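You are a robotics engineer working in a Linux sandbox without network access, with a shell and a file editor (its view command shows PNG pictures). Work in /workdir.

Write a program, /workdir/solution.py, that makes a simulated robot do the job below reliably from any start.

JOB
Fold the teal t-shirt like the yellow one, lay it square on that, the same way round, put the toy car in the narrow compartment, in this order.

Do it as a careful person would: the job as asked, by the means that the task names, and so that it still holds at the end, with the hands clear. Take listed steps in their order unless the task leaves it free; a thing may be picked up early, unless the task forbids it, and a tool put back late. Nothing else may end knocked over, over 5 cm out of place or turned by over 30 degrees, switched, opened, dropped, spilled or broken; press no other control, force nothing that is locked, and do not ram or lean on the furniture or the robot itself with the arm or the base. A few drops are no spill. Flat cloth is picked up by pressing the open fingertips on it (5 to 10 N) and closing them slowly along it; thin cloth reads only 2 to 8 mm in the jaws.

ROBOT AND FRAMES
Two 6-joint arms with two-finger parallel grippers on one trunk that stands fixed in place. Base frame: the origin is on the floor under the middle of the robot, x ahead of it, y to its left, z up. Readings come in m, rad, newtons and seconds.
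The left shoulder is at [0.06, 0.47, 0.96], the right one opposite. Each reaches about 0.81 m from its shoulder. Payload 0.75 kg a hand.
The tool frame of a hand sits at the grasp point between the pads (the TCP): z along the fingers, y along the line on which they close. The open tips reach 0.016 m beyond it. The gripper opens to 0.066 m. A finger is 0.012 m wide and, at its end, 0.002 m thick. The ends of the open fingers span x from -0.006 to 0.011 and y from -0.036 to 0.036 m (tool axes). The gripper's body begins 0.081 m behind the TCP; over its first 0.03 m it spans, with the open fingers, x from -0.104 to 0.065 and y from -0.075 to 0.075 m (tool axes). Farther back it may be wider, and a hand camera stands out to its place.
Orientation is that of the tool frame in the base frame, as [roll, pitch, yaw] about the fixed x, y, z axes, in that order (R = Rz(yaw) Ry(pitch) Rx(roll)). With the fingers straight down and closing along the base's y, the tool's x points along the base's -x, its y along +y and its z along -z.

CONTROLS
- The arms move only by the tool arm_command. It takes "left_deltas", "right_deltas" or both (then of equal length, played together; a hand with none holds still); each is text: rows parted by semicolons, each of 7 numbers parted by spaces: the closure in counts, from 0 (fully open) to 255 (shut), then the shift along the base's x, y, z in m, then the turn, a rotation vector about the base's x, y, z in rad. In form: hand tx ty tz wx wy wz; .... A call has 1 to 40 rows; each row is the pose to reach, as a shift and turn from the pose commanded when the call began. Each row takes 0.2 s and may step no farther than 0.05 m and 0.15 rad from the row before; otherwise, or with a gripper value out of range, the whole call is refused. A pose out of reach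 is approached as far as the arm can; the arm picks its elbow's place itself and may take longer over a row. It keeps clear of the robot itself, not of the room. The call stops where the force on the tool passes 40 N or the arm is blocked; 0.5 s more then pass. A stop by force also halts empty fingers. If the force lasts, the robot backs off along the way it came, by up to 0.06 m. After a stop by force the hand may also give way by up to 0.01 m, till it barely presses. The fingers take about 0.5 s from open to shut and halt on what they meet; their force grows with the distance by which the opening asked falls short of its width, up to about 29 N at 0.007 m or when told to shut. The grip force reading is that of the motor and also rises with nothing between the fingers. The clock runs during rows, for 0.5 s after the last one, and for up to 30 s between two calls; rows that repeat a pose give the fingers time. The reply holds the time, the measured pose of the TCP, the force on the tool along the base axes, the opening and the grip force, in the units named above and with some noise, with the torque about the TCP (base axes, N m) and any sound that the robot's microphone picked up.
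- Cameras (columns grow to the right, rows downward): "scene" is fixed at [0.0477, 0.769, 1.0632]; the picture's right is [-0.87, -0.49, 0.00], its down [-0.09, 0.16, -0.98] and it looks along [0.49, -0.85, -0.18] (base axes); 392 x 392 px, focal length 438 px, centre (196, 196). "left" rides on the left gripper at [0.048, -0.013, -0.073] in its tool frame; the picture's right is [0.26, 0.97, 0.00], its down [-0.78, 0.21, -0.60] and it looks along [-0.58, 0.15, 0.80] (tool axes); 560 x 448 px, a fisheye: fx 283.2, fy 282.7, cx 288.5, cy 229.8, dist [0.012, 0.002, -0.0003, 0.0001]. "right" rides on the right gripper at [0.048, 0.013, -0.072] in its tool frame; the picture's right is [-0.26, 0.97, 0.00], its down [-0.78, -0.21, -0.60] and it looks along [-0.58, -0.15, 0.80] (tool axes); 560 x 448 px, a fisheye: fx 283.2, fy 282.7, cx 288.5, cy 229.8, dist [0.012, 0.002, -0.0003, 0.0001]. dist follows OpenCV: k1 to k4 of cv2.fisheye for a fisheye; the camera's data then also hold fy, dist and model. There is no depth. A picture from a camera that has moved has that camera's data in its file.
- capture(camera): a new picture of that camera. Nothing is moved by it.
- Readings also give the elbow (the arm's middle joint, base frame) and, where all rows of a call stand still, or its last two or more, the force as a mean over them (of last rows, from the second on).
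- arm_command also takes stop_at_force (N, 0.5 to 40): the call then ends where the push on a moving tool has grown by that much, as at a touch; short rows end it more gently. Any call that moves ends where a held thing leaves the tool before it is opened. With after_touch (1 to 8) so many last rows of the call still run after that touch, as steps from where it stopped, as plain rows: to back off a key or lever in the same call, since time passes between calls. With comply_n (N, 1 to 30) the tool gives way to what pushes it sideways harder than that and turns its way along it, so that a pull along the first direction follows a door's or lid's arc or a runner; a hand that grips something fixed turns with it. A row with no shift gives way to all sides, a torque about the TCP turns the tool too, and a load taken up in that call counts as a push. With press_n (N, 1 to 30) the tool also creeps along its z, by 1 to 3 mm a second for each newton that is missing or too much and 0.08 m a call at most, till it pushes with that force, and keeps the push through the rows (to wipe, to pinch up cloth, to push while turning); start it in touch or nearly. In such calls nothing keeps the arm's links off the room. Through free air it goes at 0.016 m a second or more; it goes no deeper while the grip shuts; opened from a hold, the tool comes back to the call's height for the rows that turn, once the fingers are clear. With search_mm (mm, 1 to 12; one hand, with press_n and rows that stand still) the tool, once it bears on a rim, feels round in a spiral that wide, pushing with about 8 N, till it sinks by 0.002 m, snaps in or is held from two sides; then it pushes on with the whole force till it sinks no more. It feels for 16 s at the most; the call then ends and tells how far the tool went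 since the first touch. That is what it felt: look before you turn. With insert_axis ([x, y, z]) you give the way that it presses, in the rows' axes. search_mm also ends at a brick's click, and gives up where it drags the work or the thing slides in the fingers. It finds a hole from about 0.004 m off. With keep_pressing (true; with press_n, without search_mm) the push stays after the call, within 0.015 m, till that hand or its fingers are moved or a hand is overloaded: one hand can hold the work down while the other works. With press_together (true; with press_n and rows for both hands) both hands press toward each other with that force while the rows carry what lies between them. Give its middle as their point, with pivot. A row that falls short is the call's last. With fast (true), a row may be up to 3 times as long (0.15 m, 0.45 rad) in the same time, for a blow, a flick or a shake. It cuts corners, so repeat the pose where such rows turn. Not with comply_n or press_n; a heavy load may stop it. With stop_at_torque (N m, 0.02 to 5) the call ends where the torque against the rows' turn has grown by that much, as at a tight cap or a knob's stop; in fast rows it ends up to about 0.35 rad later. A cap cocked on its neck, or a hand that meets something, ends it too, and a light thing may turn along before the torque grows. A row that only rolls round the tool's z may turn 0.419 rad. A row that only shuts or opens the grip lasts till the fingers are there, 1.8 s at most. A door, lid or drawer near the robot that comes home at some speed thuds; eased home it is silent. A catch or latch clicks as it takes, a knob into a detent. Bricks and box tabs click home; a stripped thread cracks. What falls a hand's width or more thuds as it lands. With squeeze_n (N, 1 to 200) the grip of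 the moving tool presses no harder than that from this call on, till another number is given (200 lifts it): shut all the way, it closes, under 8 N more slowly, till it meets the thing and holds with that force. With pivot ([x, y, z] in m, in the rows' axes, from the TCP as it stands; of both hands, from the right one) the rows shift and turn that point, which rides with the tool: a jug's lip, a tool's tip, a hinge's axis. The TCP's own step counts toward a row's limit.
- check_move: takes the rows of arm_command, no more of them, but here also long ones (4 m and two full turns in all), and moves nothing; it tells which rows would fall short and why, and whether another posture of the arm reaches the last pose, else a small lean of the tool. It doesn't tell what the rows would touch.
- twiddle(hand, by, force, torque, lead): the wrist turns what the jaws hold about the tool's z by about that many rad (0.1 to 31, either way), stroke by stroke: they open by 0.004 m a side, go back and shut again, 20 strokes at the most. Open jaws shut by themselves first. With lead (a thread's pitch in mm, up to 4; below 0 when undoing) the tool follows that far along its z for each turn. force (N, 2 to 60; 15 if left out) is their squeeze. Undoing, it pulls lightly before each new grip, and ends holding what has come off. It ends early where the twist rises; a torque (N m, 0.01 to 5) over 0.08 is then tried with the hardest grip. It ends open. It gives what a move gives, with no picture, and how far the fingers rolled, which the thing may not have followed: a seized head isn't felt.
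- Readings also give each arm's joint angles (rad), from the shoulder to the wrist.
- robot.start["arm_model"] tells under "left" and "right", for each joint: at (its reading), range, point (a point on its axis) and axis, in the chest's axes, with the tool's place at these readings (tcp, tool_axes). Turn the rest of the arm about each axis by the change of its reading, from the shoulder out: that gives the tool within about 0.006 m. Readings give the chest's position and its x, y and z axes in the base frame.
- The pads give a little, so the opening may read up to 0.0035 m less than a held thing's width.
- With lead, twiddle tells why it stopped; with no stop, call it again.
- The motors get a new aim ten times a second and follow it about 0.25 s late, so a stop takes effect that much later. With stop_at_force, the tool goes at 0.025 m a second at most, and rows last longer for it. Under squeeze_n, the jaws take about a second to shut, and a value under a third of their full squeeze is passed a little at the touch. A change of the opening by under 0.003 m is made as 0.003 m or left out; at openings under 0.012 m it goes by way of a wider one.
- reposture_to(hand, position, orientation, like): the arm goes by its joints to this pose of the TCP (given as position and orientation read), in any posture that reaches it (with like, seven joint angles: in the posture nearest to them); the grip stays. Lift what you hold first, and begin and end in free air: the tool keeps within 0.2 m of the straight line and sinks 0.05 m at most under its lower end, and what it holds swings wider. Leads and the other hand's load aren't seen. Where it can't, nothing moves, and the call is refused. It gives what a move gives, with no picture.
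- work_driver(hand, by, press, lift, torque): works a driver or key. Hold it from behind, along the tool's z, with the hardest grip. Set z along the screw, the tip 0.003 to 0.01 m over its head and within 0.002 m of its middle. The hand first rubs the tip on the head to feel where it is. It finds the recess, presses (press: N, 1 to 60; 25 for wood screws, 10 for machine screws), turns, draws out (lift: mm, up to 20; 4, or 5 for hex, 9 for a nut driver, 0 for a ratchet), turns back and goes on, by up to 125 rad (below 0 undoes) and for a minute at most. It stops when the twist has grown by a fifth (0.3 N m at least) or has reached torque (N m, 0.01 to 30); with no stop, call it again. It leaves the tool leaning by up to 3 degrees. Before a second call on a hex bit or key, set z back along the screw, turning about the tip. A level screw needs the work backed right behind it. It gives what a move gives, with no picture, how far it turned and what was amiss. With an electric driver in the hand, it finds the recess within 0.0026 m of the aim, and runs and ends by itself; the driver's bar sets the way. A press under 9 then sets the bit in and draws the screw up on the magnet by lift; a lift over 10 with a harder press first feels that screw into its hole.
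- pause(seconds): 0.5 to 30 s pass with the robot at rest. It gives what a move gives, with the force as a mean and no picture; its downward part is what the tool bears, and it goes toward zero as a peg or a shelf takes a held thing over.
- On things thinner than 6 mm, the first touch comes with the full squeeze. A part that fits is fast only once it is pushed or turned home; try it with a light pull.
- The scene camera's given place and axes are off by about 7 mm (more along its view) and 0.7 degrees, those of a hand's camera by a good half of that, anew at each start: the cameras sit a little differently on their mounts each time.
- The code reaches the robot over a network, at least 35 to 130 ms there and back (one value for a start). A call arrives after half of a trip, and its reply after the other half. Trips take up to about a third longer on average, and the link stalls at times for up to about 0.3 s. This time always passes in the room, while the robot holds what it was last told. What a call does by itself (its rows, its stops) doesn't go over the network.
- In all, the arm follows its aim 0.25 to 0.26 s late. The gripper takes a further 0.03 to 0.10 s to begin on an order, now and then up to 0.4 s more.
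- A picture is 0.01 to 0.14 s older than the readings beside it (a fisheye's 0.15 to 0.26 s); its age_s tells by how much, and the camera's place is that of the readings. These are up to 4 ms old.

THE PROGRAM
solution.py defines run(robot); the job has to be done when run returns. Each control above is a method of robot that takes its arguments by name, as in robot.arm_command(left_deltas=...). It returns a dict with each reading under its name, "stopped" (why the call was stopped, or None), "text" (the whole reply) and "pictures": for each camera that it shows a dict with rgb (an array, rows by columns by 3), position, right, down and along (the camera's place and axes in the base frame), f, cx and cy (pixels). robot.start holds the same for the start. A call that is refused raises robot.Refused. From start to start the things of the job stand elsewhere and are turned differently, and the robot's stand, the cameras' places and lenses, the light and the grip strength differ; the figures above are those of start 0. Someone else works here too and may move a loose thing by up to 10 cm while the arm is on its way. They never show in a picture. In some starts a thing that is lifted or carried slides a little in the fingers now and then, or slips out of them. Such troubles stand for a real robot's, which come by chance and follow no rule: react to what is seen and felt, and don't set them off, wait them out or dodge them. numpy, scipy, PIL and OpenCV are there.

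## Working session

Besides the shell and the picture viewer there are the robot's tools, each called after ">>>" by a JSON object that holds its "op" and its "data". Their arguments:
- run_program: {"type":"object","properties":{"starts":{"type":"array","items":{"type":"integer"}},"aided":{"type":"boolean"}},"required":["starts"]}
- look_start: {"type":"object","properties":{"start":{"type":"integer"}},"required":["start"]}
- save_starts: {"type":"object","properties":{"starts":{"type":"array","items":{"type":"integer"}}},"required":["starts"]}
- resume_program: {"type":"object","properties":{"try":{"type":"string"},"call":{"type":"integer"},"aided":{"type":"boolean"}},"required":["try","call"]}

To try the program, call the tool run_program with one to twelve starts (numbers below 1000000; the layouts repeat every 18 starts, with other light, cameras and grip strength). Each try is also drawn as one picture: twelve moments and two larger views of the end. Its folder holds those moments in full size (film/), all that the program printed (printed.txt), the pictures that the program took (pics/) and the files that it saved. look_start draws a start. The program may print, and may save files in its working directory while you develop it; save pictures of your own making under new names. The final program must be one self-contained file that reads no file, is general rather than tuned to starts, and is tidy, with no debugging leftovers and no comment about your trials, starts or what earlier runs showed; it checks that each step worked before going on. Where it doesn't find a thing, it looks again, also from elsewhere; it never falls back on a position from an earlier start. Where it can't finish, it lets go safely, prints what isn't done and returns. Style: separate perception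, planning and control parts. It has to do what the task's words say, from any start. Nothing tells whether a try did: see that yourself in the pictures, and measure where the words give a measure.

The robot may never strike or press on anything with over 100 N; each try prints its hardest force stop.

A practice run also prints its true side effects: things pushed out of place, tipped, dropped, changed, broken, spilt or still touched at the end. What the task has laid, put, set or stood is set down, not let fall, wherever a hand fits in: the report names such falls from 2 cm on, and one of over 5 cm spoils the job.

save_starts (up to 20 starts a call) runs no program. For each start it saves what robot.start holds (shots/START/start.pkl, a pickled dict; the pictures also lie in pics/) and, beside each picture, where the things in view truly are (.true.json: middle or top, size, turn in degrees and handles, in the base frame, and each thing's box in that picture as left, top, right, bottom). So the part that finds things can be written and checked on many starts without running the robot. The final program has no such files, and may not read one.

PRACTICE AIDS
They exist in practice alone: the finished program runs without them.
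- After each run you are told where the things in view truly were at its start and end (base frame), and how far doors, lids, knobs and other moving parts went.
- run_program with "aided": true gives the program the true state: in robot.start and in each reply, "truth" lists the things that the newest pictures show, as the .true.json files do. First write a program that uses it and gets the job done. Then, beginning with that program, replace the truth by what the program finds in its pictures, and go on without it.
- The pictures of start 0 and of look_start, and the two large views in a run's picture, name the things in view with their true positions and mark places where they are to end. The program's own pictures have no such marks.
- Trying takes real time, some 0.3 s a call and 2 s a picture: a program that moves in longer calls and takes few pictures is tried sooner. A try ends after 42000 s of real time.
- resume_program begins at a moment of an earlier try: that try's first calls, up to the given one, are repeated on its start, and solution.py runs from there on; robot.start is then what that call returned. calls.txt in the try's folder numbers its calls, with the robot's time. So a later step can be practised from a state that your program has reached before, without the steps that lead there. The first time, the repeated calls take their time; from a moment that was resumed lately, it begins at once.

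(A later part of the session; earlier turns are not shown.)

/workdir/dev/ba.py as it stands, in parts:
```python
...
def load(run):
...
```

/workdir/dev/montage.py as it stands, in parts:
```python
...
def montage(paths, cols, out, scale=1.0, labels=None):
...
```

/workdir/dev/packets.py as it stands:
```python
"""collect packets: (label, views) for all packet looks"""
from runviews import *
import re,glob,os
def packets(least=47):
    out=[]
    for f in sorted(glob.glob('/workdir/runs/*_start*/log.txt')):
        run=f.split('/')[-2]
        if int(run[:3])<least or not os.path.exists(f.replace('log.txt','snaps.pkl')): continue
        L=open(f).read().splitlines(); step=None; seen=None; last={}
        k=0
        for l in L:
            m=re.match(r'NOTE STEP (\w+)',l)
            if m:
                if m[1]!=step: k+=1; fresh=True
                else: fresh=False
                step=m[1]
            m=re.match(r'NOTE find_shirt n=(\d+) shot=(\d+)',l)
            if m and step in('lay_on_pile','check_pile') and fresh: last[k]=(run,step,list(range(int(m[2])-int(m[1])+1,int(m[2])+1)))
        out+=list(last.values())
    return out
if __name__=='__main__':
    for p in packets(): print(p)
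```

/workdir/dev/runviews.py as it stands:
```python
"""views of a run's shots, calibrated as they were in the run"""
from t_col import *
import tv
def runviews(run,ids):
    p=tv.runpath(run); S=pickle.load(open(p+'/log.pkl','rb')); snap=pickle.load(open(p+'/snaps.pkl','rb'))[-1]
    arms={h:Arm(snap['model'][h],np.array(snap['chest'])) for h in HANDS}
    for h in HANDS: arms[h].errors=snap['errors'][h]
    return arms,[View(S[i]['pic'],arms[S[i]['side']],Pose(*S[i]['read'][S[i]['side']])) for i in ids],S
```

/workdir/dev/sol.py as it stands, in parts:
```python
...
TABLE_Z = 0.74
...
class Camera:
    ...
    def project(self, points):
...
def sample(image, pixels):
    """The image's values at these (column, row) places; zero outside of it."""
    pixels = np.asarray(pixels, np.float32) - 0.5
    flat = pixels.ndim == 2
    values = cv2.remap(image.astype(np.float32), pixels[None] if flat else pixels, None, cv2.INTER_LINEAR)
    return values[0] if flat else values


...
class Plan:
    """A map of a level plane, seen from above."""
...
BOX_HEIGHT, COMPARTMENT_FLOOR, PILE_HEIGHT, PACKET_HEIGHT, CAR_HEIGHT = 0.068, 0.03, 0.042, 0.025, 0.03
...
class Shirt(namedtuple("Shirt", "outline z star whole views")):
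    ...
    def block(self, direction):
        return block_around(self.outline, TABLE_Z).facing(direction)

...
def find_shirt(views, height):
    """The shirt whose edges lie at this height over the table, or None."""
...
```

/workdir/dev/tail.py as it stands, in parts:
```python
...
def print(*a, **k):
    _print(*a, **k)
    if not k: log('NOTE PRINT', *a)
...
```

```bash
cd /workdir; cat dev/tail.py dev/t_pack.py dev/t_pack3.py dev/t_span.py
```

```text
# ===================================================================== DEV HARNESS (not part of the final program)
import os, glob, pickle, time, sys, traceback
np.set_printoptions(suppress=True, linewidth=200, precision=4)
_T0 = time.time(); _SHOTS = []; _SNAPS = []; _JOB = [None]
OPTS = dict(scene=False, stop=None, first=None)
def log(*a):
    with open('log.txt', 'a') as f: print(*a, file=f)
def note(*a): log('NOTE', *a)
_print = print
def print(*a, **k):
    _print(*a, **k)
    if not k: log('NOTE PRINT', *a)
def freeze(x):
    if isinstance(x, tuple) and hasattr(x, '_fields'): return ('NT', type(x).__name__, [freeze(v) for v in x])
    if isinstance(x, (Room, Plan)): return ('OB', type(x).__name__, freeze(vars(x)))
    if isinstance(x, dict): return {k: freeze(v) for k, v in x.items()}
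    if isinstance(x, list): return [freeze(v) for v in x]
    return x
def thaw(x):
    if isinstance(x, tuple) and len(x) == 3 and isinstance(x[0], str) and x[0] == 'NT': return globals()[x[1]](*[thaw(v) for v in x[2]])
    if isinstance(x, tuple) and len(x) == 3 and isinstance(x[0], str) and x[0] == 'OB':
        o = object.__new__(globals()[x[1]]); vars(o).update(thaw(x[2])); return o
    if isinstance(x, dict): return {k: thaw(v) for k, v in x.items()}
    if isinstance(x, list): return [thaw(v) for v in x]
    return x
class Proxy:
    def __init__(s, robot):
        s.r = robot; s.Refused = robot.Refused; s.start = dict(robot.start); s.n = 0; s.t = s.start['time_s']
        if 'arm_model' not in s.start:
            first = pickle.load(open('/workdir/shots/0/start.pkl', 'rb'))
            s.start['arm_model'] = first['arm_model']; s.start.setdefault('chest position', first['chest position'])
    def shot(s, camera, o):
        b = _JOB[0].hands
        _SHOTS.append(dict(side=camera, pic=o['pictures'][camera], truth=o.get('truth'), read={k: tuple(v) for k, v in b.read.items()}, w=dict(b.width),
                           errors=b.arms[camera].errors.copy() if camera in HANDS else None, t=s.t))
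        T = [t for t in o.get('truth') or [] if t['name'].startswith('teal')]
        log(f'  shot {len(_SHOTS)-1} {camera}', *([T[0].get(k) for k in ('own_corners', 'neck', 'top_z')] if T else []))
    def scene(s):
        s.n += 1; s.shot('scene', s.r.capture(camera='scene'))
    def __getattr__(s, name):
        def call(**k):
            o = getattr(s.r, name)(**k); s.n += 1; s.t = o.get('time_s', s.t); s.last = o
            if name == 'capture': s.shot(k['camera'], o)
            return o
        return call
def _flush(): pickle.dump(_SHOTS, open('log.pkl', 'wb'))
_play = Body.play
def _logged_play(b, paths, openings=None):
    try: _play(b, paths, openings)
    finally:
        o = getattr(b.robot, 'last', None)
        for h in paths if o and 'text' in o else ():
            P = b.pose(h)
            log(f"  #{b.robot.n} t={b.robot.t:.1f} ({time.time()-_T0:.0f}s) {sys._getframe(2).f_code.co_name.replace("_filmed_move","move")} {h} tip={P.tip.round(4)} e={((P.tip-b.aim[h].tip)*1000).round(1)} eR={np.degrees(rotvec(P.R@b.aim[h].R.T)).round(1)} w={b.width[h]} m={min(b.arms[h].margin(p) for p in paths[h]):.2f} F={o.get(h+'_wrist_force')}")
Body.play = _logged_play
_early = early_end
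def early_end(reply):
    r = _early(reply)
    if r: note('STOP', reply['time_s'], r[:160])
    return r
def _noting(name, show):
    f = globals()[name]
    def g(*a, **k):
        r = f(*a, **k)
        try: note(name, show(r, *a))
        except Exception as e: note(name, 'show failed', e)
        return r
    globals()[name] = g
def _blk(b): return b and f'c={b.centre.round(3)} yaw={np.degrees(b.yaw):.0f} size={np.round(b.size,3)}'
_noting('find_shirt', lambda r, v, *a: r and f'n={len(v)} shot={len(_SHOTS)-1} {_blk(r.block(0.0))} fill={r.fill():.2f} star={r.star} whole={r.whole}')
_noting('fit_pattern', lambda r, *a: f'{r.origin.round(3)} {np.degrees(r.angle):.0f} fit={r.fit:.2f}')
_noting('folded_edge', lambda r, *a: (r * 1000).round().astype(int))
_noting('hanging_ends', lambda r, v, h: (np.round(r, 3).tolist(), h.round(3)))
_noting('corner_to_lift', lambda r, *a: r and (r.place.round(3), round(np.degrees(r.sharpness))))
for _n in ('find_pile', 'find_box', 'find_car', 'find_compartment', 'box_for_laying', 'parking_place', 'handover_place'): _noting(_n, lambda r, *a: _blk(r))
_noting('packet_fault', lambda r, s, p, *a: f'{r} size={p.size.round(3)} star={p.local(s.star).round(3)} out={sticking_out(s,p):.3f} creases={creased_area(s,p)*1e6:.0f}')
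_noting('calibrate', lambda r, *a: np.round(r, 4)); 
_set_opening = Body.set_opening
def _logged_set(b, hands, opening, rows=1):
    _set_opening(b, hands, opening, rows)
    if opening == SHUT: note('SHUT', {h: (b.width[h], b.pose(h).tip.round(3).tolist()) for h in hands})
Body.set_opening = _logged_set
_scoop = Hands.scoop
def _logged_scoop(b, *a, **k):
    try: return _scoop(b, *a, **k)
    finally: note('SCOOP', {h: (b.width[h], b.pose(h).tip.round(3).tolist()) for h in HANDS})
Hands.scoop = _logged_scoop
class Halt(Exception): pass
def _staged(name):
    f = getattr(Job, name)
    def g(job):
        b = job.hands; _flush()
        state = dict(step=name, t=b.robot.t, job=freeze({k: v for k, v in vars(job).items() if k not in ('robot', 'hands', 'arms')}),
                     hands=freeze({k: v for k, v in vars(b).items() if k not in ('robot', 'arms')}), errors={h: b.arms[h].errors for h in HANDS},
                     model=b.robot.start['arm_model'], chest=b.robot.start['chest position'])
        _SNAPS.append(state); pickle.dump(_SNAPS, open('snaps.pkl', 'wb'))
        note(f'STEP {name} after call {b.robot.n} t={b.robot.t:.1f} real={time.time()-_T0:.0f}')
        if OPTS['stop'] and OPTS['stop'](name, [s['step'] for s in _SNAPS]): raise Halt()
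        return f(job)
    g.__name__ = name; setattr(Job, name, g)
STEPS = [n for n in ('survey', 'spread', 'fetch', 'fold_side', 'fold_across', 'lay_on_pile', 'check_pile', 'stow_car', 'tidy_up') if hasattr(Job, n)]
def run(robot):
    for n in STEPS: _staged(n)
    note('CLOCK', time.strftime('%H:%M:%S'), os.cpu_count())
    robot = Proxy(robot); s = os.getcwd().split('start')[-1]; snap = None
    if robot.t > 0:
        for f in sorted(glob.glob(f'/workdir/runs/*_start{s}/snaps.pkl'))[::-1]:
            for x in pickle.load(open(f, 'rb')):
                if snap is None and abs(x['t'] - robot.t) < 0.6 and all(dist(x['hands']['read'][h][2][0], robot.start[h + '_position']) < 0.02 for h in HANDS):
                    snap = x; note('resumed from', f, x['step'], x['t']); robot.start['arm_model'] = x['model']; robot.start['chest position'] = x['chest']
    job = _JOB[0] = Job(robot); step = 'survey'
    if snap:
        vars(job).update(thaw(snap['job'])); vars(job.hands).update(thaw(snap['hands'])); step = snap['step']
        for h in HANDS: job.arms[h].errors = snap['errors'][h]
    try:
        step = OPTS['first'] or step
        if step != 'tidy_up': job.work(getattr(job, step))
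        job.work(job.tidy_up, 4)
        print('undone', job.undone)
    except Halt: print('halted')
    except Exception: print(traceback.format_exc()[-1500:])
    finally: _flush()
_move = Body.move
def _filmed_move(b, step=0.028, turn=0.1, opening=None, **ways):
    caller = sys._getframe(1).f_code.co_name
    cuts = OPTS['scene'] and len(ways) == 2 and OPTS['scene'].get(caller)
    if not cuts: return _move(b, step, turn, opening, **ways)
    for lo, hi in zip([0] + cuts, cuts + [99]):
        _move(b, step, turn, opening, **{h: w[lo:hi] for h, w in ways.items()}); b.robot.scene()
Body.move = _filmed_move
from packets import *
import os
cache='/workdir/dev/packs.pkl'; C=pickle.load(open(cache,'rb')) if os.path.exists(cache) else {}
for run,step,ids in packets():
    key=(run,step,ids[0])
    if key in C: continue
    arms,V,S=runviews(run,ids)
    h=0.018 if step=='lay_on_pile' else PILE_HEIGHT+PACKET_HEIGHT
    sh=find_shirt(V,h); b=sh.block(0.0)
    plan=Plan(TABLE_Z+h+0.005,b.centre-0.13,b.centre+0.13,0.001)
    ims=[]
    for v in V:
        px=v.project(plan.points); ims.append((np.dstack([sample(v.rgb[...,k],px) for k in range(3)]).astype(np.uint8), sample(~v.hidden,px)>0.99))
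    C[key]=dict(ims=ims,low=plan.low,outline=sh.outline,star=sh.star,truth=[t for t in S[ids[-1]]['truth'] or [] if t['name'].startswith('teal')])
pickle.dump(C,open(cache,'wb'))
ims=[];lab=[]
for k,c in C.items():
    im,m=max(c['ims'],key=lambda x:x[1][30:230,30:230].sum())
    ims.append(np.ascontiguousarray(im.transpose(1,0,2)[::-1,::-1,::-1])); lab.append(k[0].replace('start','')+k[1][:1])
montage(ims,6,'/workdir/dev/t.png',1,lab)
from packets import *
for run,step,ids in packets(int(sys.argv[1])):
    arms,V,S=runviews(run,ids)
    h=0.018 if step=='lay_on_pile' else PILE_HEIGHT+PACKET_HEIGHT
    sh=find_shirt(V,h); b=sh.block(0.0)
    if sh.star is None: print(run,step,'no star'); continue
    st=b.local(sh.star)
    print(run.ljust(12),step[:1],b.size.round(3),'fill %.2f'%sh.fill(),'star',st.round(3),'reach %.3f'%(b.size[0]/2-st[0]),'creases %.0f'%(creased_area(sh,b)*1e6),'out %.3f'%sticking_out(sh,b),packet_fault(sh,b,0.004*(step[0]=='l')))
import glob,re,sys,numpy as np
for f in sorted(glob.glob('/workdir/runs/0[45]*_start*/log.txt')):
    if int(f.split('/')[-2][:3])<int(sys.argv[1]): continue
    L=open(f).read().splitlines()
    for i,l in enumerate(L):
        if 'STEP fold_side' in l:
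            tip=lambda l: np.array(re.search(r'tip=\[([^\]]*)\]',l)[1].split(),float)
            j=max(k for k in range(i) if "SHUT {'left'" in L[k])
            left=tip(L[j-1]); right=tip([x for x in L[:j] if ' right tip=' in x][-1])
            wl=re.search(r'w=(\S+)',L[j-1])[1]; wr=re.search(r'w=(\S+)',[x for x in L[:j] if ' right tip=' in x][-1])[1]
            fp=[x for x in L[:j] if 'fit_pattern' in x][-1]; m=re.search(r'\[([^\]]*)\] (\S+)',fp); o=np.array(m[1].split(),float); a=np.radians(float(m[2])); A=np.array([[np.cos(a),np.sin(a)],[-np.sin(a),np.cos(a)]])
            fs=[x for x in L[i:i+40] if 'find_shirt' in x]; fit=[x for x in L[i:i+40] if 'fit_pattern' in x]; fe=[x for x in L[i:i+40] if 'folded_edge' in x]
            if not fs: continue
            fs=[x for x in L[i:L.index(fit[0],i)] if 'find_shirt' in x][-1]
            sh=[x for x in L[i:i+40] if 'shot' in x and 'NOTE' not in x][0]
            c=eval('('+sh.split('left')[1].replace('] [','],[').replace('] 0','],0')+')') if '[' in sh else None
            print(f.split('/')[-2].ljust(12), 'span %.3f'%np.linalg.norm((left-right)[:2]), 'L',(A@(left[:2]-o)).round(3),'R',(A@(right[:2]-o)).round(3),wl,wr, re.search(r'size=(\[[^\]]*\])',fs)[1], fit[0].split()[-1], 'tip',c and np.round(c[0][3],3), 'xnear %.3f'%right[0])
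```

```bash
cd /workdir; for r in runs/053*; do echo == $(basename $r); grep -E "NOTE (folded_edge|packet_fault|SCOOP|STOP|PRINT)" $r/log.txt | sed 's/NOTE //' | cut -c1-170; done; python3 dev/t_span.py 53
```

```text
== 053_start36
folded_edge [57 59 64 65 65 66 68 68 67 66 68 71 71 72 73 73]
SCOOP {'left': (0.0043, [0.438, 0.203, 0.746]), 'right': (0.0032, [0.42, 0.102, 0.747])}
packet_fault None size=[0.189 0.194] star=[-0.015 -0.005] out=0.003 creases=0
PRINT Trouble in lay_on_pile: the car was not caught
packet_fault None size=[0.189 0.195] star=[-0.014 -0.005] out=0.002 creases=0
packet_fault None size=[0.19  0.193] star=[-0.016 -0.005] out=0.003 creases=0
SCOOP {'left': (0.009, [0.507, 0.181, 0.75]), 'right': (0.0043, [0.514, 0.076, 0.748])}
packet_fault None size=[0.184 0.192] star=[-0.012 -0.001] out=0.005 creases=14
PRINT undone []
== 053_start37
folded_edge [82 85 85 86 88 89 89 88 88 87 85 86 84 85 86 86]
SCOOP {'left': (0.0043, [0.443, 0.218, 0.746]), 'right': (0.0076, [0.415, 0.106, 0.746])}
packet_fault None size=[0.197 0.203] star=[-0.014  0.   ] out=0.004 creases=0
packet_fault None size=[0.198 0.203] star=[-0.014  0.001] out=0.003 creases=0
SCOOP {'left': (0.0072, [0.512, 0.178, 0.745]), 'right': (0.004, [0.505, 0.068, 0.747])}
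packet_fault None size=[0.199 0.199] star=[-0.003  0.009] out=0.006 creases=49
PRINT undone []
== 053_start38
folded_edge [79 82 84 85 84 84 84 83 81 80 79 76 71 66 63 57]
SCOOP {'left': (0.0078, [0.394, 0.192, 0.746]), 'right': (0.0041, [0.384, 0.104, 0.749])}
packet_fault it is creased size=[0.184 0.16 ] star=[-0.011  0.011] out=0.009 creases=450
PRINT The shirt is folded anew: it is creased
PRINT Trouble in spread: the shirt has not come to lie open on its back
PRINT halted
== 053_start39
folded_edge [78 82 84 85 85 86 87 87 86 86 87 86 86 85 85 85]
SCOOP {'left': (0.0035, [0.339, 0.216, 0.745]), 'right': (0.0053, [0.319, 0.106, 0.748])}
packet_fault None size=[0.191 0.197] star=[-0.016  0.003] out=0.007 creases=0
packet_fault None size=[0.192 0.197] star=[-0.02   0.004] out=0.005 creases=0
SCOOP {'left': (0.0082, [0.502, 0.17, 0.748]), 'right': (0.0077, [0.496, 0.066, 0.749])}
packet_fault None size=[0.182 0.197] star=[-0.017  0.008] out=0.003 creases=0
PRINT undone []
== 053_start40
folded_edge [74 76 78 79 79 78 77 76 77 76 74 73 72 70 69 67]
SCOOP {'left': (0.0059, [0.441, 0.196, 0.747]), 'right': (0.0043, [0.428, 0.097, 0.748])}
packet_fault None size=[0.192 0.189] star=[-0.007 -0.013] out=0.002 creases=56
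packet_fault None size=[0.192 0.186] star=[-0.007 -0.012] out=0.004 creases=0
SCOOP {'left': (0.0063, [0.503, 0.185, 0.749]), 'right': (0.0083, [0.503, 0.082, 0.755])}
packet_fault it is not of the yellow one's size size=[0.19  0.201] star=[-0.007 -0.01 ] out=0.005 creases=74
PRINT The shirt is folded anew: it is not of the yellow one's size
PRINT halted
== 053_start41
folded_edge [60 64 68 71 73 76 77 78 80 81 80 78 77 77 76 75]
SCOOP {'left': (0.0039, [0.34, 0.21, 0.749]), 'right': (0.0049, [0.323, 0.103, 0.745])}
packet_fault None size=[0.198 0.19 ] star=[-0.015 -0.   ] out=0.004 creases=0
packet_fault None size=[0.199 0.192] star=[-0.017  0.001] out=0.006 creases=0
SCOOP {'left': (0.0075, [0.509, 0.176, 0.75]), 'right': (0.0057, [0.513, 0.074, 0.752])}
packet_fault None size=[0.19  0.177] star=[-0.018  0.005] out=0.001 creases=0
PRINT undone []
== 053_start43
folded_edge [65 65 65 66 67 66 67 68 68 68 69 67 66 63 59 54]
SCOOP {'left': (0.007, [0.403, 0.204, 0.744]), 'right': (0.0039, [0.382, 0.113, 0.748])}
packet_fault None size=[0.194 0.182] star=[ 0.001 -0.012] out=0.006 creases=10
packet_fault None size=[0.194 0.184] star=[-0.002 -0.011] out=0.007 creases=27
SCOOP {'left': (0.0074, [0.499, 0.183, 0.745]), 'right': (0.0078, [0.508, 0.081, 0.755])}
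packet_fault its collar is tucked in size=[0.186 0.184] star=[-0.002 -0.004] out=0.003 creases=29
PRINT The shirt is folded anew: its collar is tucked in
PRINT halted
== 053_start44
folded_edge [86 88 90 94 96 96 95 95 97 97 95 94 91 90 89 86]
SCOOP {'left': (0.0043, [0.437, 0.217, 0.749]), 'right': (0.0043, [0.416, 0.103, 0.748])}
packet_fault it is not of the yellow one's size size=[0.2   0.206] star=[-0.017 -0.003] out=0.005 creases=56
PRINT The shirt is folded anew: it is not of the yellow one's size
PRINT halted
== 053_start45
folded_edge [78 79 80 80 77 76 77 76 78 77 76 73 70 68 63 59]
SCOOP {'left': (0.004, [0.388, 0.202, 0.749]), 'right': (0.0048, [0.372, 0.115, 0.746])}
packet_fault None size=[0.185 0.166] star=[-0.016  0.001] out=0.002 creases=56
packet_fault None size=[0.182 0.168] star=[-0.018  0.   ] out=0.003 creases=35
SCOOP {'left': (0.0096, [0.51, 0.173, 0.75]), 'right': (0.0068, [0.508, 0.068, 0.748])}
packet_fault its collar is tucked in size=[0.168 0.179] star=[-0.003  0.009] out=0.006 creases=14
PRINT The shirt is folded anew: its collar is tucked in
PRINT halted
== 053_start46
folded_edge [80 82 83 82 81 80 80 79 74 73 73 71 72 72 71 68]
SCOOP {'left': (0.0048, [0.439, 0.216, 0.748]), 'right': (0.0039, [0.424, 0.111, 0.746])}
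packet_fault None size=[0.195 0.196] star=[-0.01  -0.009] out=0.006 creases=37
packet_fault None size=[0.194 0.196] star=[-0.01  -0.009] out=0.006 creases=32
SCOOP {'left': (0.007, [0.503, 0.184, 0.748]), 'right': (0.0076, [0.504, 0.082, 0.749])}
packet_fault None size=[0.189 0.189] star=[-0.012 -0.009] out=0.004 creases=0
PRINT undone []
== 053_start48
folded_edge [76 79 82 84 84 87 88 88 87 87 88 86 85 84 82 80]
SCOOP {'left': (0.005, [0.334, 0.214, 0.747]), 'right': (0.0079, [0.317, 0.11, 0.747])}
packet_fault None size=[0.196 0.195] star=[-0.015  0.005] out=0.004 creases=0
packet_fault None size=[0.195 0.195] star=[-0.019  0.006] out=0.003 creases=0
SCOOP {'left': (0.0086, [0.502, 0.182, 0.747]), 'right': (0.0079, [0.51, 0.078, 0.751])}
packet_fault None size=[0.196 0.18 ] star=[-0.013  0.004] out=0.002 creases=0
PRINT undone []
== 053_start51
folded_edge [86 85 83 80 79 78 76 73 72 69 67 66 65 61 60 55]
SCOOP {'left': (0.0075, [0.353, 0.194, 0.749]), 'right': (0.0073, [0.338, 0.111, 0.749])}
packet_fault its collar is tucked in size=[0.188 0.169] star=[ 0.003 -0.011] out=0.002 creases=7
PRINT The shirt is folded anew: its collar is tucked in
STOP 317.9 stopped in row 14 (left hand): the force on the tool passed its limit at 40 N (the readings are from after the stop); the commanded pose is now the measured on
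PRINT Trouble in spread: the shirt has not come to lie open on its back
PRINT halted
053_start36  span 0.318 L [0.108 0.331] R [0.097 0.014] 0.004 0.0022 [0.301 0.373] fit=0.98 tip [0.647 0.223 0.744] xnear 0.345
053_start37  span 0.325 L [0.107 0.331] R [0.103 0.006] 0.0043 0.0022 [0.316 0.378] fit=1.00 tip [0.665 0.229 0.743] xnear 0.347
053_start38  span 0.320 L [0.103 0.329] R [0.097 0.009] 0.0022 0.0015 [0.293 0.361] fit=0.95 tip [0.59  0.262 0.746] xnear 0.299
053_start39  span 0.318 L [0.105 0.327] R [0.102 0.009] 0.0035 0.0019 [0.318 0.381] fit=1.00 tip [0.588 0.205 0.746] xnear 0.269
053_start40  span 0.319 L [0.106 0.329] R [0.096 0.01 ] 0.0026 0.0017 [0.295 0.369] fit=0.95 tip [0.638 0.234 0.745] xnear 0.346
053_start41  span 0.324 L [0.1   0.331] R [0.09  0.006] 0.0021 0.0021 [0.307 0.38 ] fit=1.00 tip [0.574 0.23  0.744] xnear 0.268
053_start43  span 0.318 L [0.101 0.326] R [0.092 0.008] 0.0027 0.0027 [0.288 0.353] fit=0.86 tip [0.587 0.249 0.749] xnear 0.297
053_start44  span 0.325 L [0.113 0.326] R [0.089 0.002] 0.0029 0.0022 [0.315 0.383] fit=0.98 tip [0.66  0.234 0.743] xnear 0.345
053_start45  span 0.331 L [0.099 0.329] R [ 0.1   -0.002] 0.0032 0.002 [0.284 0.374] fit=0.97 tip [0.574 0.252 0.748] xnear 0.287
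053_start46  span 0.321 L [0.107 0.328] R [0.099 0.007] 0.0025 0.0022 [0.304 0.365] fit=0.98 tip [0.643 0.241 0.748] xnear 0.349
053_start48  span 0.318 L [0.104 0.33 ] R [0.094 0.013] 0.0033 0.0017 [0.315 0.382] fit=0.98 tip [0.583 0.219 0.753] xnear 0.269
053_start51  span 0.325 L [0.1   0.331] R [0.092 0.006] 0.0026 0.0026 [0.292 0.357] fit=0.88 tip [0.556 0.256 0.746] xnear 0.269
```

```bash
cd /workdir/dev; cat packets.py; cat > t_pack.py <<'E'
from packets import *
import os
first=int(sys.argv[1]); cols=int(sys.argv[2]) if len(sys.argv)>2 else 6
cache='/workdir/dev/packs.pkl'; C=pickle.load(open(cache,'rb')) if os.path.exists(cache) else {}
for run,step,ids in packets(first):
    key=(run,step,ids[0])
    if key in C: continue
    arms,V,S=runviews(run,ids)
    h=0.018 if step=='lay_on_pile' else PILE_HEIGHT+PACKET_HEIGHT
    sh=find_shirt(V,h); b=sh.block(0.0)
    plan=Plan(TABLE_Z+h+0.005,b.centre-0.13,b.centre+0.13,0.001)
    ims=[]
    for v in V:
        px=v.project(plan.points); ims.append((np.dstack([sample(v.rgb[...,k],px) for k in range(3)]).astype(np.uint8), sample(~v.hidden,px)>0.99))
    C[key]=dict(ims=ims,low=plan.low,outline=sh.outline,star=sh.star,truth=[t for t in S[ids[-1]]['truth'] or [] if t['name'].startswith('teal')])
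pickle.dump(C,open(cache,'wb'))
ims=[];lab=[]
for k,c in C.items():
    if int(k[0][:3])<first: continue
    im,m=max(c['ims'],key=lambda x:x[1][30:230,30:230].sum())
    ims.append(np.ascontiguousarray(im.transpose(1,0,2)[::-1,::-1,::-1])); lab.append(k[0].replace('start','')+k[1][:1])
montage(ims,cols,'/workdir/dev/t.png',1,lab)
E
python3 t_pack.py 53
```

```text
"""collect packets: (label, views) for all packet looks"""
from runviews import *
import re,glob,os
def packets(least=47):
    out=[]
    for f in sorted(glob.glob('/workdir/runs/*_start*/log.txt')):
        run=f.split('/')[-2]
        if int(run[:3])<least or not os.path.exists(f.replace('log.txt','snaps.pkl')): continue
        L=open(f).read().splitlines(); step=None; seen=None; last={}
        k=0
        for l in L:
            m=re.match(r'NOTE STEP (\w+)',l)
            if m:
                if m[1]!=step: k+=1; fresh=True
                else: fresh=False
                step=m[1]
            m=re.match(r'NOTE find_shirt n=(\d+) shot=(\d+)',l)
            if m and step in('lay_on_pile','check_pile') and fresh: last[k]=(run,step,list(range(int(m[2])-int(m[1])+1,int(m[2])+1)))
        out+=list(last.values())
    return out
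if __name__=='__main__':
    for p in packets(): print(p)
```

View /workdir/dev/t.png

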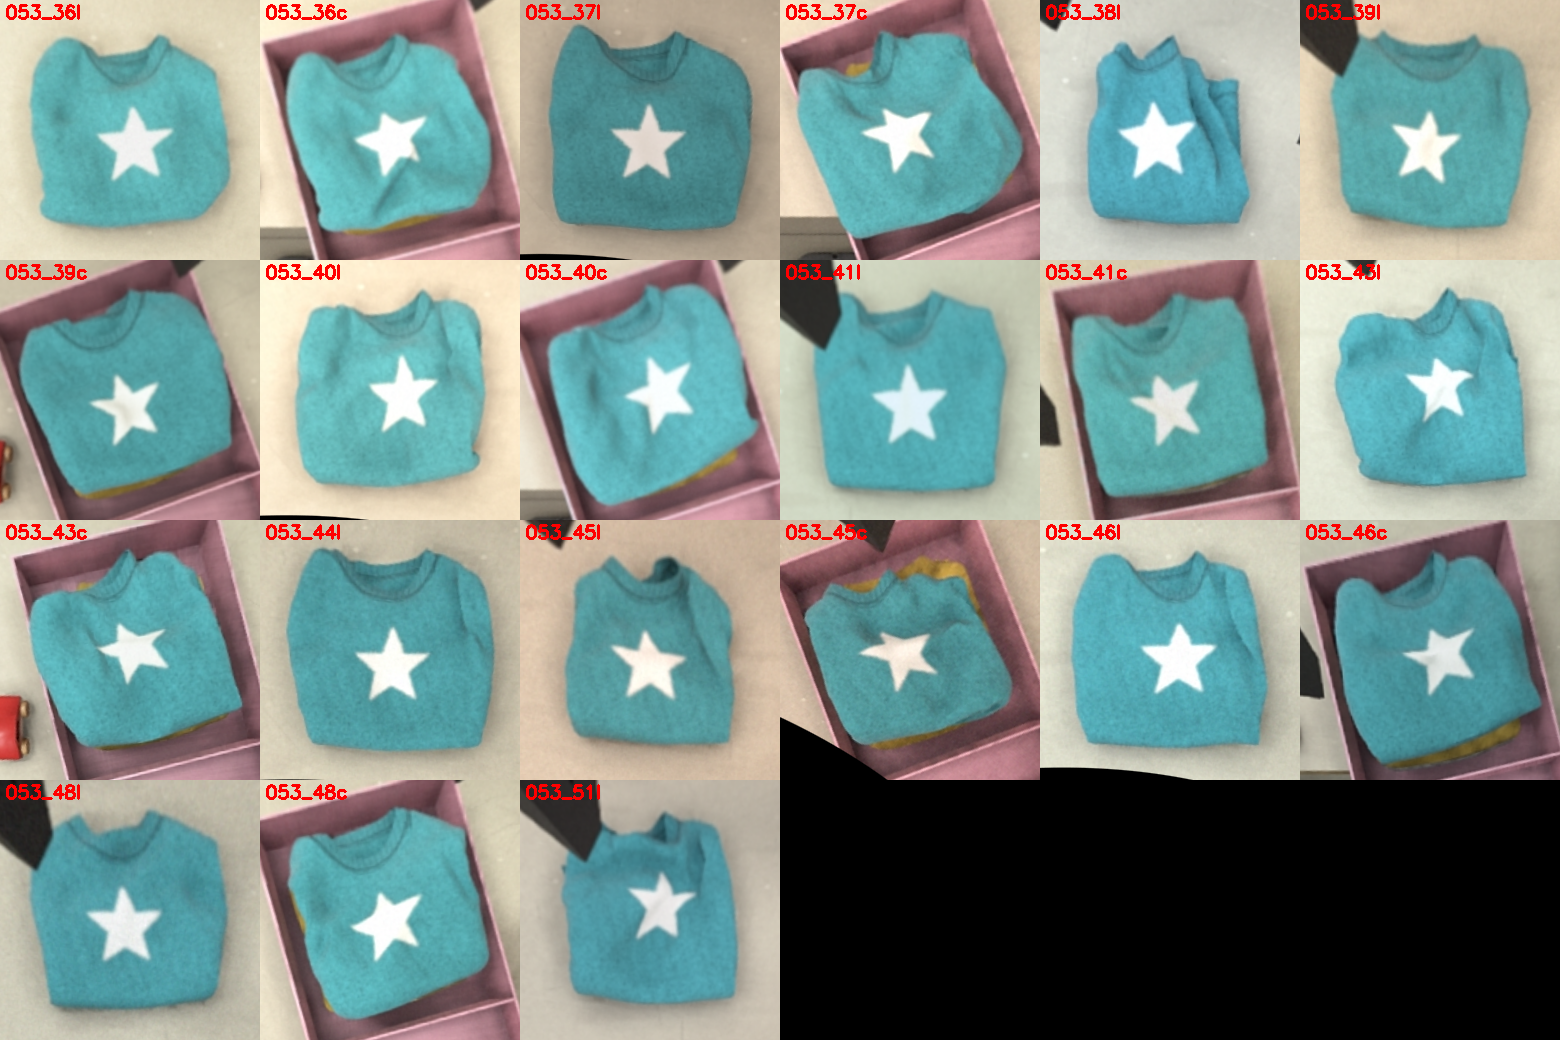

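```bash
cd /workdir/dev; python3 - <<'E'
import pickle,numpy as np
C=pickle.load(open('packs.pkl','rb'))
for k,c in C.items():
    if k[0][:3]=='053' and k[1]=='check_pile': print(k,c['truth'])
E
ls ../runs/053_start39 ../runs/053_start39/film; cat runviews.py; cat pick.py
```

```text
('053_start36', 'check_pile', 46) [{'name': 'teal t-shirt', 'centre': [0.417, -0.207, 0.805], 'corners': [[0.335, -0.155, 0.819], [0.383, -0.318, 0.793], [0.518, -0.272, 0.794], [0.492, -0.114, 0.801]], 'top_z': 0.842, 'own_corners': [[0.481, -0.172, 0.797], [0.417, -0.163, 0.788], [0.409, -0.241, 0.786], [0.429, -0.215, 0.794]], 'lies_open': 0.27, 'neck': [0.511, -0.166, 0.786]}]
('053_start37', 'check_pile', 43) [{'name': 'teal t-shirt', 'centre': [0.41, -0.208, 0.803], 'corners': [[0.315, -0.159, 0.807], [0.405, -0.336, 0.79], [0.524, -0.256, 0.796], [0.485, -0.1, 0.783]], 'top_z': 0.834, 'own_corners': [[0.468, -0.179, 0.79], [0.433, -0.173, 0.786], [0.422, -0.248, 0.79], [0.396, -0.203, 0.811]], 'lies_open': 0.3, 'neck': [0.479, -0.154, 0.786]}]
('053_start39', 'check_pile', 40) [{'name': 'teal t-shirt', 'centre': [0.422, -0.236, 0.802], 'corners': [[0.324, -0.189, 0.8], [0.373, -0.343, 0.802], [0.531, -0.292, 0.795], [0.483, -0.132, 0.798]], 'top_z': 0.832, 'own_corners': [[0.473, -0.206, 0.8], [0.472, -0.216, 0.799], [0.434, -0.259, 0.798], [0.394, -0.221, 0.803]], 'lies_open': 0.29, 'neck': [0.506, -0.202, 0.787]}]
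('053_start40', 'check_pile', 41) [{'name': 'teal t-shirt', 'centre': [0.427, -0.234, 0.804], 'corners': [[0.327, -0.183, 0.816], [0.392, -0.336, 0.817], [0.539, -0.292, 0.798], [0.48, -0.139, 0.819]], 'top_z': 0.836, 'own_corners': [[0.47, -0.187, 0.797], [0.466, -0.22, 0.79], [0.455, -0.23, 0.792], [0.402, -0.207, 0.797]], 'lies_open': 0.28, 'neck': [0.512, -0.184, 0.786]}]
('053_start41', 'check_pile', 47) [{'name': 'teal t-shirt', 'centre': [0.426, -0.205, 0.802], 'corners': [[0.334, -0.14, 0.801], [0.366, -0.306, 0.805], [0.526, -0.268, 0.81], [0.509, -0.108, 0.803]], 'top_z': 0.834, 'own_corners': [[0.484, -0.167, 0.799], [0.469, -0.199, 0.79], [0.464, -0.2, 0.799], [0.42, -0.196, 0.794]], 'lies_open': 0.28, 'neck': [0.51, -0.162, 0.787]}]
('053_start43', 'check_pile', 46) [{'name': 'teal t-shirt', 'centre': [0.423, -0.204, 0.804], 'corners': [[0.335, -0.16, 0.801], [0.375, -0.314, 0.814], [0.529, -0.245, 0.805], [0.467, -0.108, 0.827]], 'top_z': 0.839, 'own_corners': [[0.478, -0.159, 0.798], [0.459, -0.223, 0.796], [0.433, -0.194, 0.796], [0.41, -0.191, 0.796]], 'lies_open': 0.26, 'neck': [0.498, -0.145, 0.787]}]
('053_start45', 'check_pile', 46) [{'name': 'teal t-shirt', 'centre': [0.408, -0.201, 0.808], 'corners': [[0.329, -0.169, 0.815], [0.382, -0.315, 0.796], [0.498, -0.259, 0.8], [0.459, -0.108, 0.81]], 'top_z': 0.849, 'own_corners': [[0.456, -0.134, 0.795], [0.401, -0.166, 0.786], [0.427, -0.178, 0.814], [0.387, -0.221, 0.8]], 'lies_open': 0.23, 'neck': [0.482, -0.152, 0.798]}]
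('053_start46', 'check_pile', 50) [{'name': 'teal t-shirt', 'centre': [0.435, -0.208, 0.803], 'corners': [[0.332, -0.159, 0.803], [0.39, -0.322, 0.806], [0.541, -0.261, 0.797], [0.505, -0.112, 0.797]], 'top_z': 0.833, 'own_corners': [[0.471, -0.162, 0.792], [0.487, -0.207, 0.793], [0.452, -0.205, 0.79], [0.414, -0.172, 0.801]], 'lies_open': 0.28, 'neck': [0.517, -0.159, 0.786]}]
('053_start48', 'check_pile', 49) [{'name': 'teal t-shirt', 'centre': [0.423, -0.224, 0.805], 'corners': [[0.327, -0.173, 0.801], [0.383, -0.319, 0.804], [0.538, -0.258, 0.795], [0.503, -0.12, 0.798]], 'top_z': 0.834, 'own_corners': [[0.438, -0.284, 0.789], [0.459, -0.221, 0.786], [0.446, -0.219, 0.801], [0.386, -0.197, 0.786]], 'lies_open': 0.28, 'neck': [0.524, -0.178, 0.786]}]
../runs/053_start39:
calls.txt
film
film.png
log.pkl
log.txt
pics
printed.txt
snaps.pkl
solution.py

../runs/053_start39/film:
00_0s.png
01_22s.png
02_62s.png
03_82s.png
04_102s.png
05_133s.png
06_159s.png
07_204s.png
08_244s.png
09_288s.png
10_357s.png
11_406s.png
"""views of a run's shots, calibrated as they were in the run"""
from t_col import *
import tv
def runviews(run,ids):
    p=tv.runpath(run); S=pickle.load(open(p+'/log.pkl','rb')); snap=pickle.load(open(p+'/snaps.pkl','rb'))[-1]
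    arms={h:Arm(snap['model'][h],np.array(snap['chest'])) for h in HANDS}
    for h in HANDS: arms[h].errors=snap['errors'][h]
    return arms,[View(S[i]['pic'],arms[S[i]['side']],Pose(*S[i]['read'][S[i]['side']])) for i in ids],S
"""python3 dev/pick.py cols N  RUN_startS:id:t[cx,cy,half,z] | RUN:id:c[x0,y0,size] | RUN:id:r"""
from tv import *
N=int(sys.argv[2]); ims=[]; lab=[]; C={}
for s in sys.argv[3:]:
    run,i,k=s.split(':'); p=runpath(run)
    if p not in C: C[p]=pickle.load(open(p+'/log.pkl','rb'))
    if int(i)>=len(C[p]): continue
    r=C[p][int(i)]; a=eval(k[1:] or '0')
    if k[0]=='t': im=topview(r,grid(a[0]-a[2],a[0]+a[2],a[1]-a[2],a[1]+a[2],2*a[2]/N,a[3]))
    else:
        a=a or ([0,0,392] if r['side']=='scene' else [56,0,448]); im=cv2.resize(bgr(r['pic']['rgb'])[a[1]:a[1]+a[2],a[0]:a[0]+a[2]],(N,N),interpolation=cv2.INTER_CUBIC)
    ims.append(im[:N,:N]); lab.append(f'{run}:{i}')
montage(ims,int(sys.argv[1]),'/workdir/dev/t.png',1,lab)
```

```bash
cd /workdir/dev; python3 - <<'E'
import pickle,numpy as np
C=pickle.load(open('packs.pkl','rb'))
for k,c in C.items():
    if k[0][:3]>='052' and c['truth']:
        t=c['truth'][0]; z0=0.74 if k[1][0]=='l' else 0.785
        print(k[0],k[1][0],'top %.3f'%(t['top_z']-z0),'mid %.3f'%(t['centre'][2]-z0),'open',t['lies_open'],'neck z %.3f'%(t['neck'][2]-z0))
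E
python3 pick.py 4 390 $(for s in 36 37 39 41 45 46 48 40; do n=$(grep -A30 'STEP check_pile' ../runs/053_start$s/log.txt | grep -m1 'find_shirt' | sed 's/.*shot=\([0-9]*\).*/\1/'); echo 053_start$s:$n:r; done)
```

```text
052_start13 l top 0.049 mid 0.017 open 0.25 neck z 0.005
052_start13 c top 0.043 mid 0.015 open 0.25 neck z 0.001
052_start18 l top 0.067 mid 0.016 open 0.26 neck z 0.041
052_start18 c top 0.052 mid 0.017 open 0.28 neck z 0.003
052_start2 l top 0.068 mid 0.018 open 0.26 neck z 0.038
052_start2 c top 0.046 mid 0.019 open 0.27 neck z 0.003
052_start21 l top 0.052 mid 0.017 open 0.25 neck z 0.008
052_start21 c top 0.048 mid 0.017 open 0.25 neck z 0.002
052_start23 l top 0.066 mid 0.021 open 0.21 neck z 0.030
052_start23 c top 0.052 mid 0.019 open 0.2 neck z 0.018
052_start6 l top 0.059 mid 0.018 open 0.24 neck z 0.040
052_start6 c top 0.057 mid 0.020 open 0.2 neck z 0.039
053_start36 l top 0.050 mid 0.017 open 0.28 neck z 0.002
053_start36 c top 0.057 mid 0.020 open 0.27 neck z 0.001
053_start37 l top 0.039 mid 0.015 open 0.31 neck z 0.002
053_start37 c top 0.049 mid 0.018 open 0.3 neck z 0.001
053_start38 l top 0.060 mid 0.022 open 0.21 neck z 0.028
053_start39 l top 0.045 mid 0.015 open 0.3 neck z 0.002
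053_start39 c top 0.047 mid 0.017 open 0.29 neck z 0.002
053_start40 l top 0.054 mid 0.018 open 0.27 neck z 0.002
053_start40 c top 0.051 mid 0.019 open 0.28 neck z 0.001
053_start41 l top 0.039 mid 0.015 open 0.3 neck z 0.002
053_start41 c top 0.049 mid 0.017 open 0.28 neck z 0.002
053_start43 l top 0.057 mid 0.019 open 0.26 neck z 0.002
053_start43 c top 0.054 mid 0.019 open 0.26 neck z 0.002
053_start44 l top 0.039 mid 0.014 open 0.32 neck z 0.002
053_start45 l top 0.052 mid 0.019 open 0.23 neck z 0.035
053_start45 c top 0.064 mid 0.023 open 0.23 neck z 0.013
053_start46 l top 0.039 mid 0.016 open 0.29 neck z 0.002
053_start46 c top 0.048 mid 0.018 open 0.28 neck z 0.001
053_start48 l top 0.038 mid 0.014 open 0.29 neck z 0.006
053_start48 c top 0.049 mid 0.020 open 0.28 neck z 0.001
053_start51 l top 0.057 mid 0.019 open 0.25 neck z 0.002
```

View /workdir/runs/053_start39/film.png

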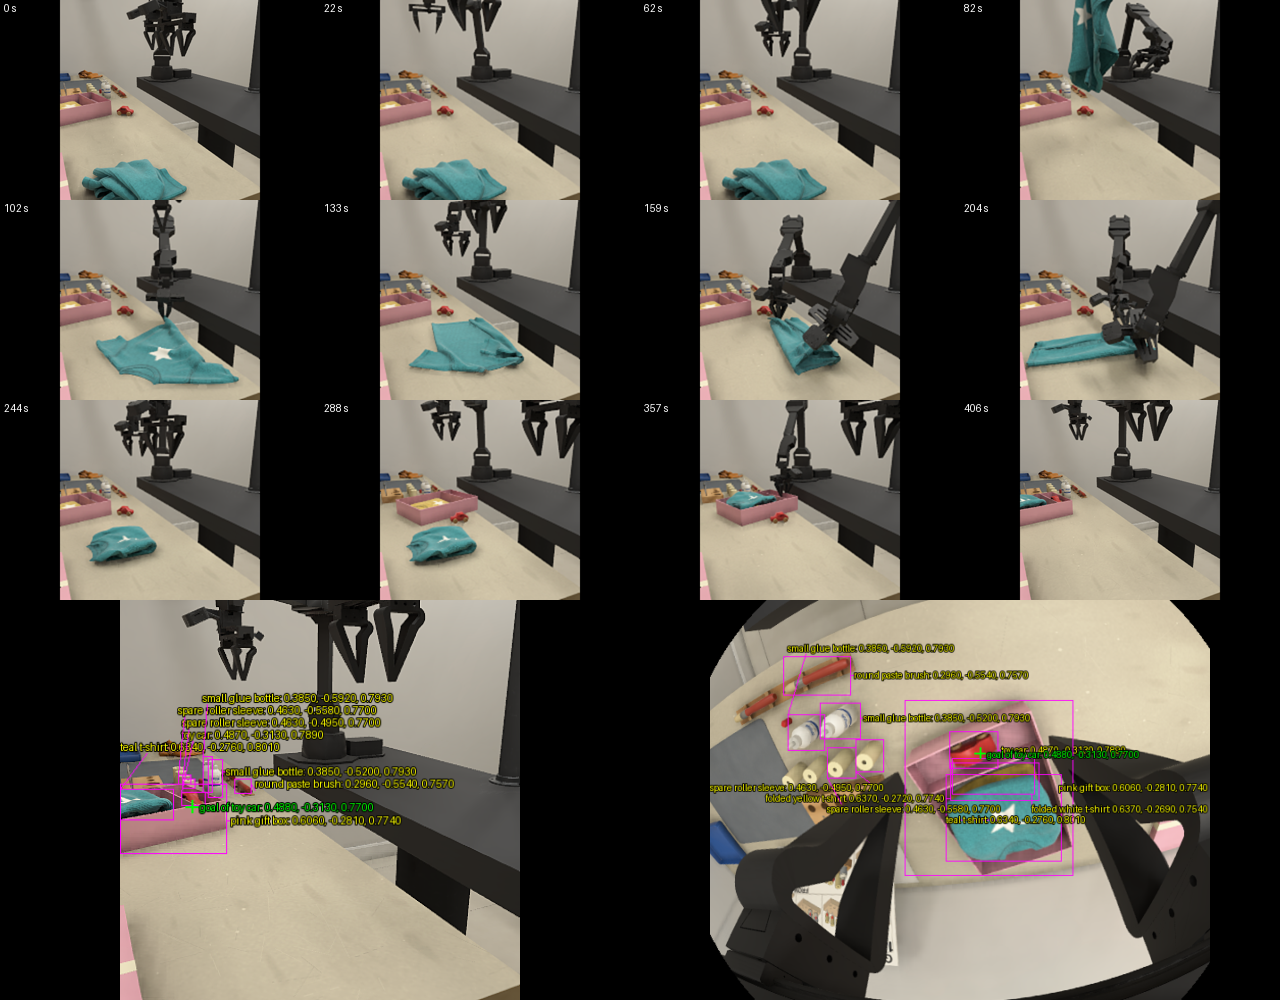

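```bash
cd /workdir/dev; python3 - <<'E'
import json,glob
for f in glob.glob('/workdir/shots/0/pics/*right*.true.json'):
    for t in json.load(open(f)) if isinstance(json.load(open(f)),list) else json.load(open(f))['things']:
        if 'shirt' in t['name'] or 'box' in t['name']: print(t)
E
```

```text
{'name': 'teal t-shirt', 'centre': [0.573, 0.34, 0.762], 'corners': [[0.453, 0.385, 0.742], [0.508, 0.263, 0.747], [0.656, 0.263, 0.753], [0.649, 0.397, 0.744]], 'top_z': 0.8, 'own_corners': [[0.488, 0.322, 0.742], [0.578, 0.256, 0.741], [0.635, 0.278, 0.741], [0.464, 0.392, 0.741]], 'lies_open': 0.26, 'neck': [0.634, 0.346, 0.742], 'box': [518, 119, 591, 203]}
```

View /workdir/dev/t.png

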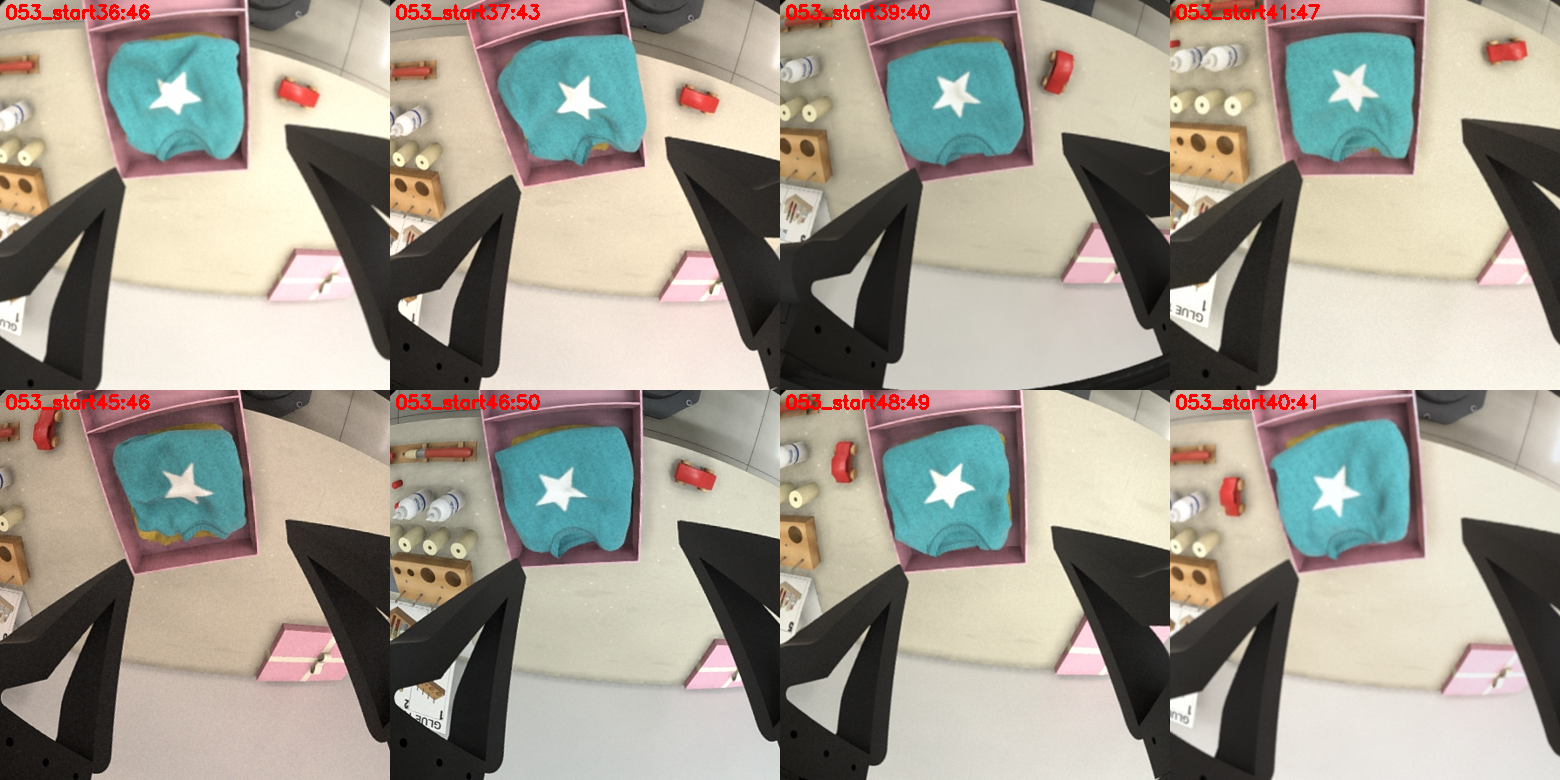

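```bash
cd /workdir/dev; python3 - <<'E'
import json,glob
for f in glob.glob('/workdir/shots/0/pics/*.true.json'):
    for t in json.load(open(f)) if isinstance(json.load(open(f)),list) else json.load(open(f))['things']:
        if 'yellow' in t['name'] or 'white' in t['name'] or 'box' in t['name']: print(t)
E
for s in 36 37 38 39 40 41 43 44 45 46 48 51; do n=$(grep -A30 'STEP fold_side' ../runs/053_start$s/log.txt | grep -m1 'find_shirt' | sed 's/.*shot=\([0-9]*\) c=\[ *\([0-9.]*\) *\([0-9.]*\).*/\1:t[\2,\3,0.22,0.745]/'); echo 053_start$s:$n; done > /tmp/a; python3 pick.py 4 390 $(cat /tmp/a)
```

```text
(no output)
```

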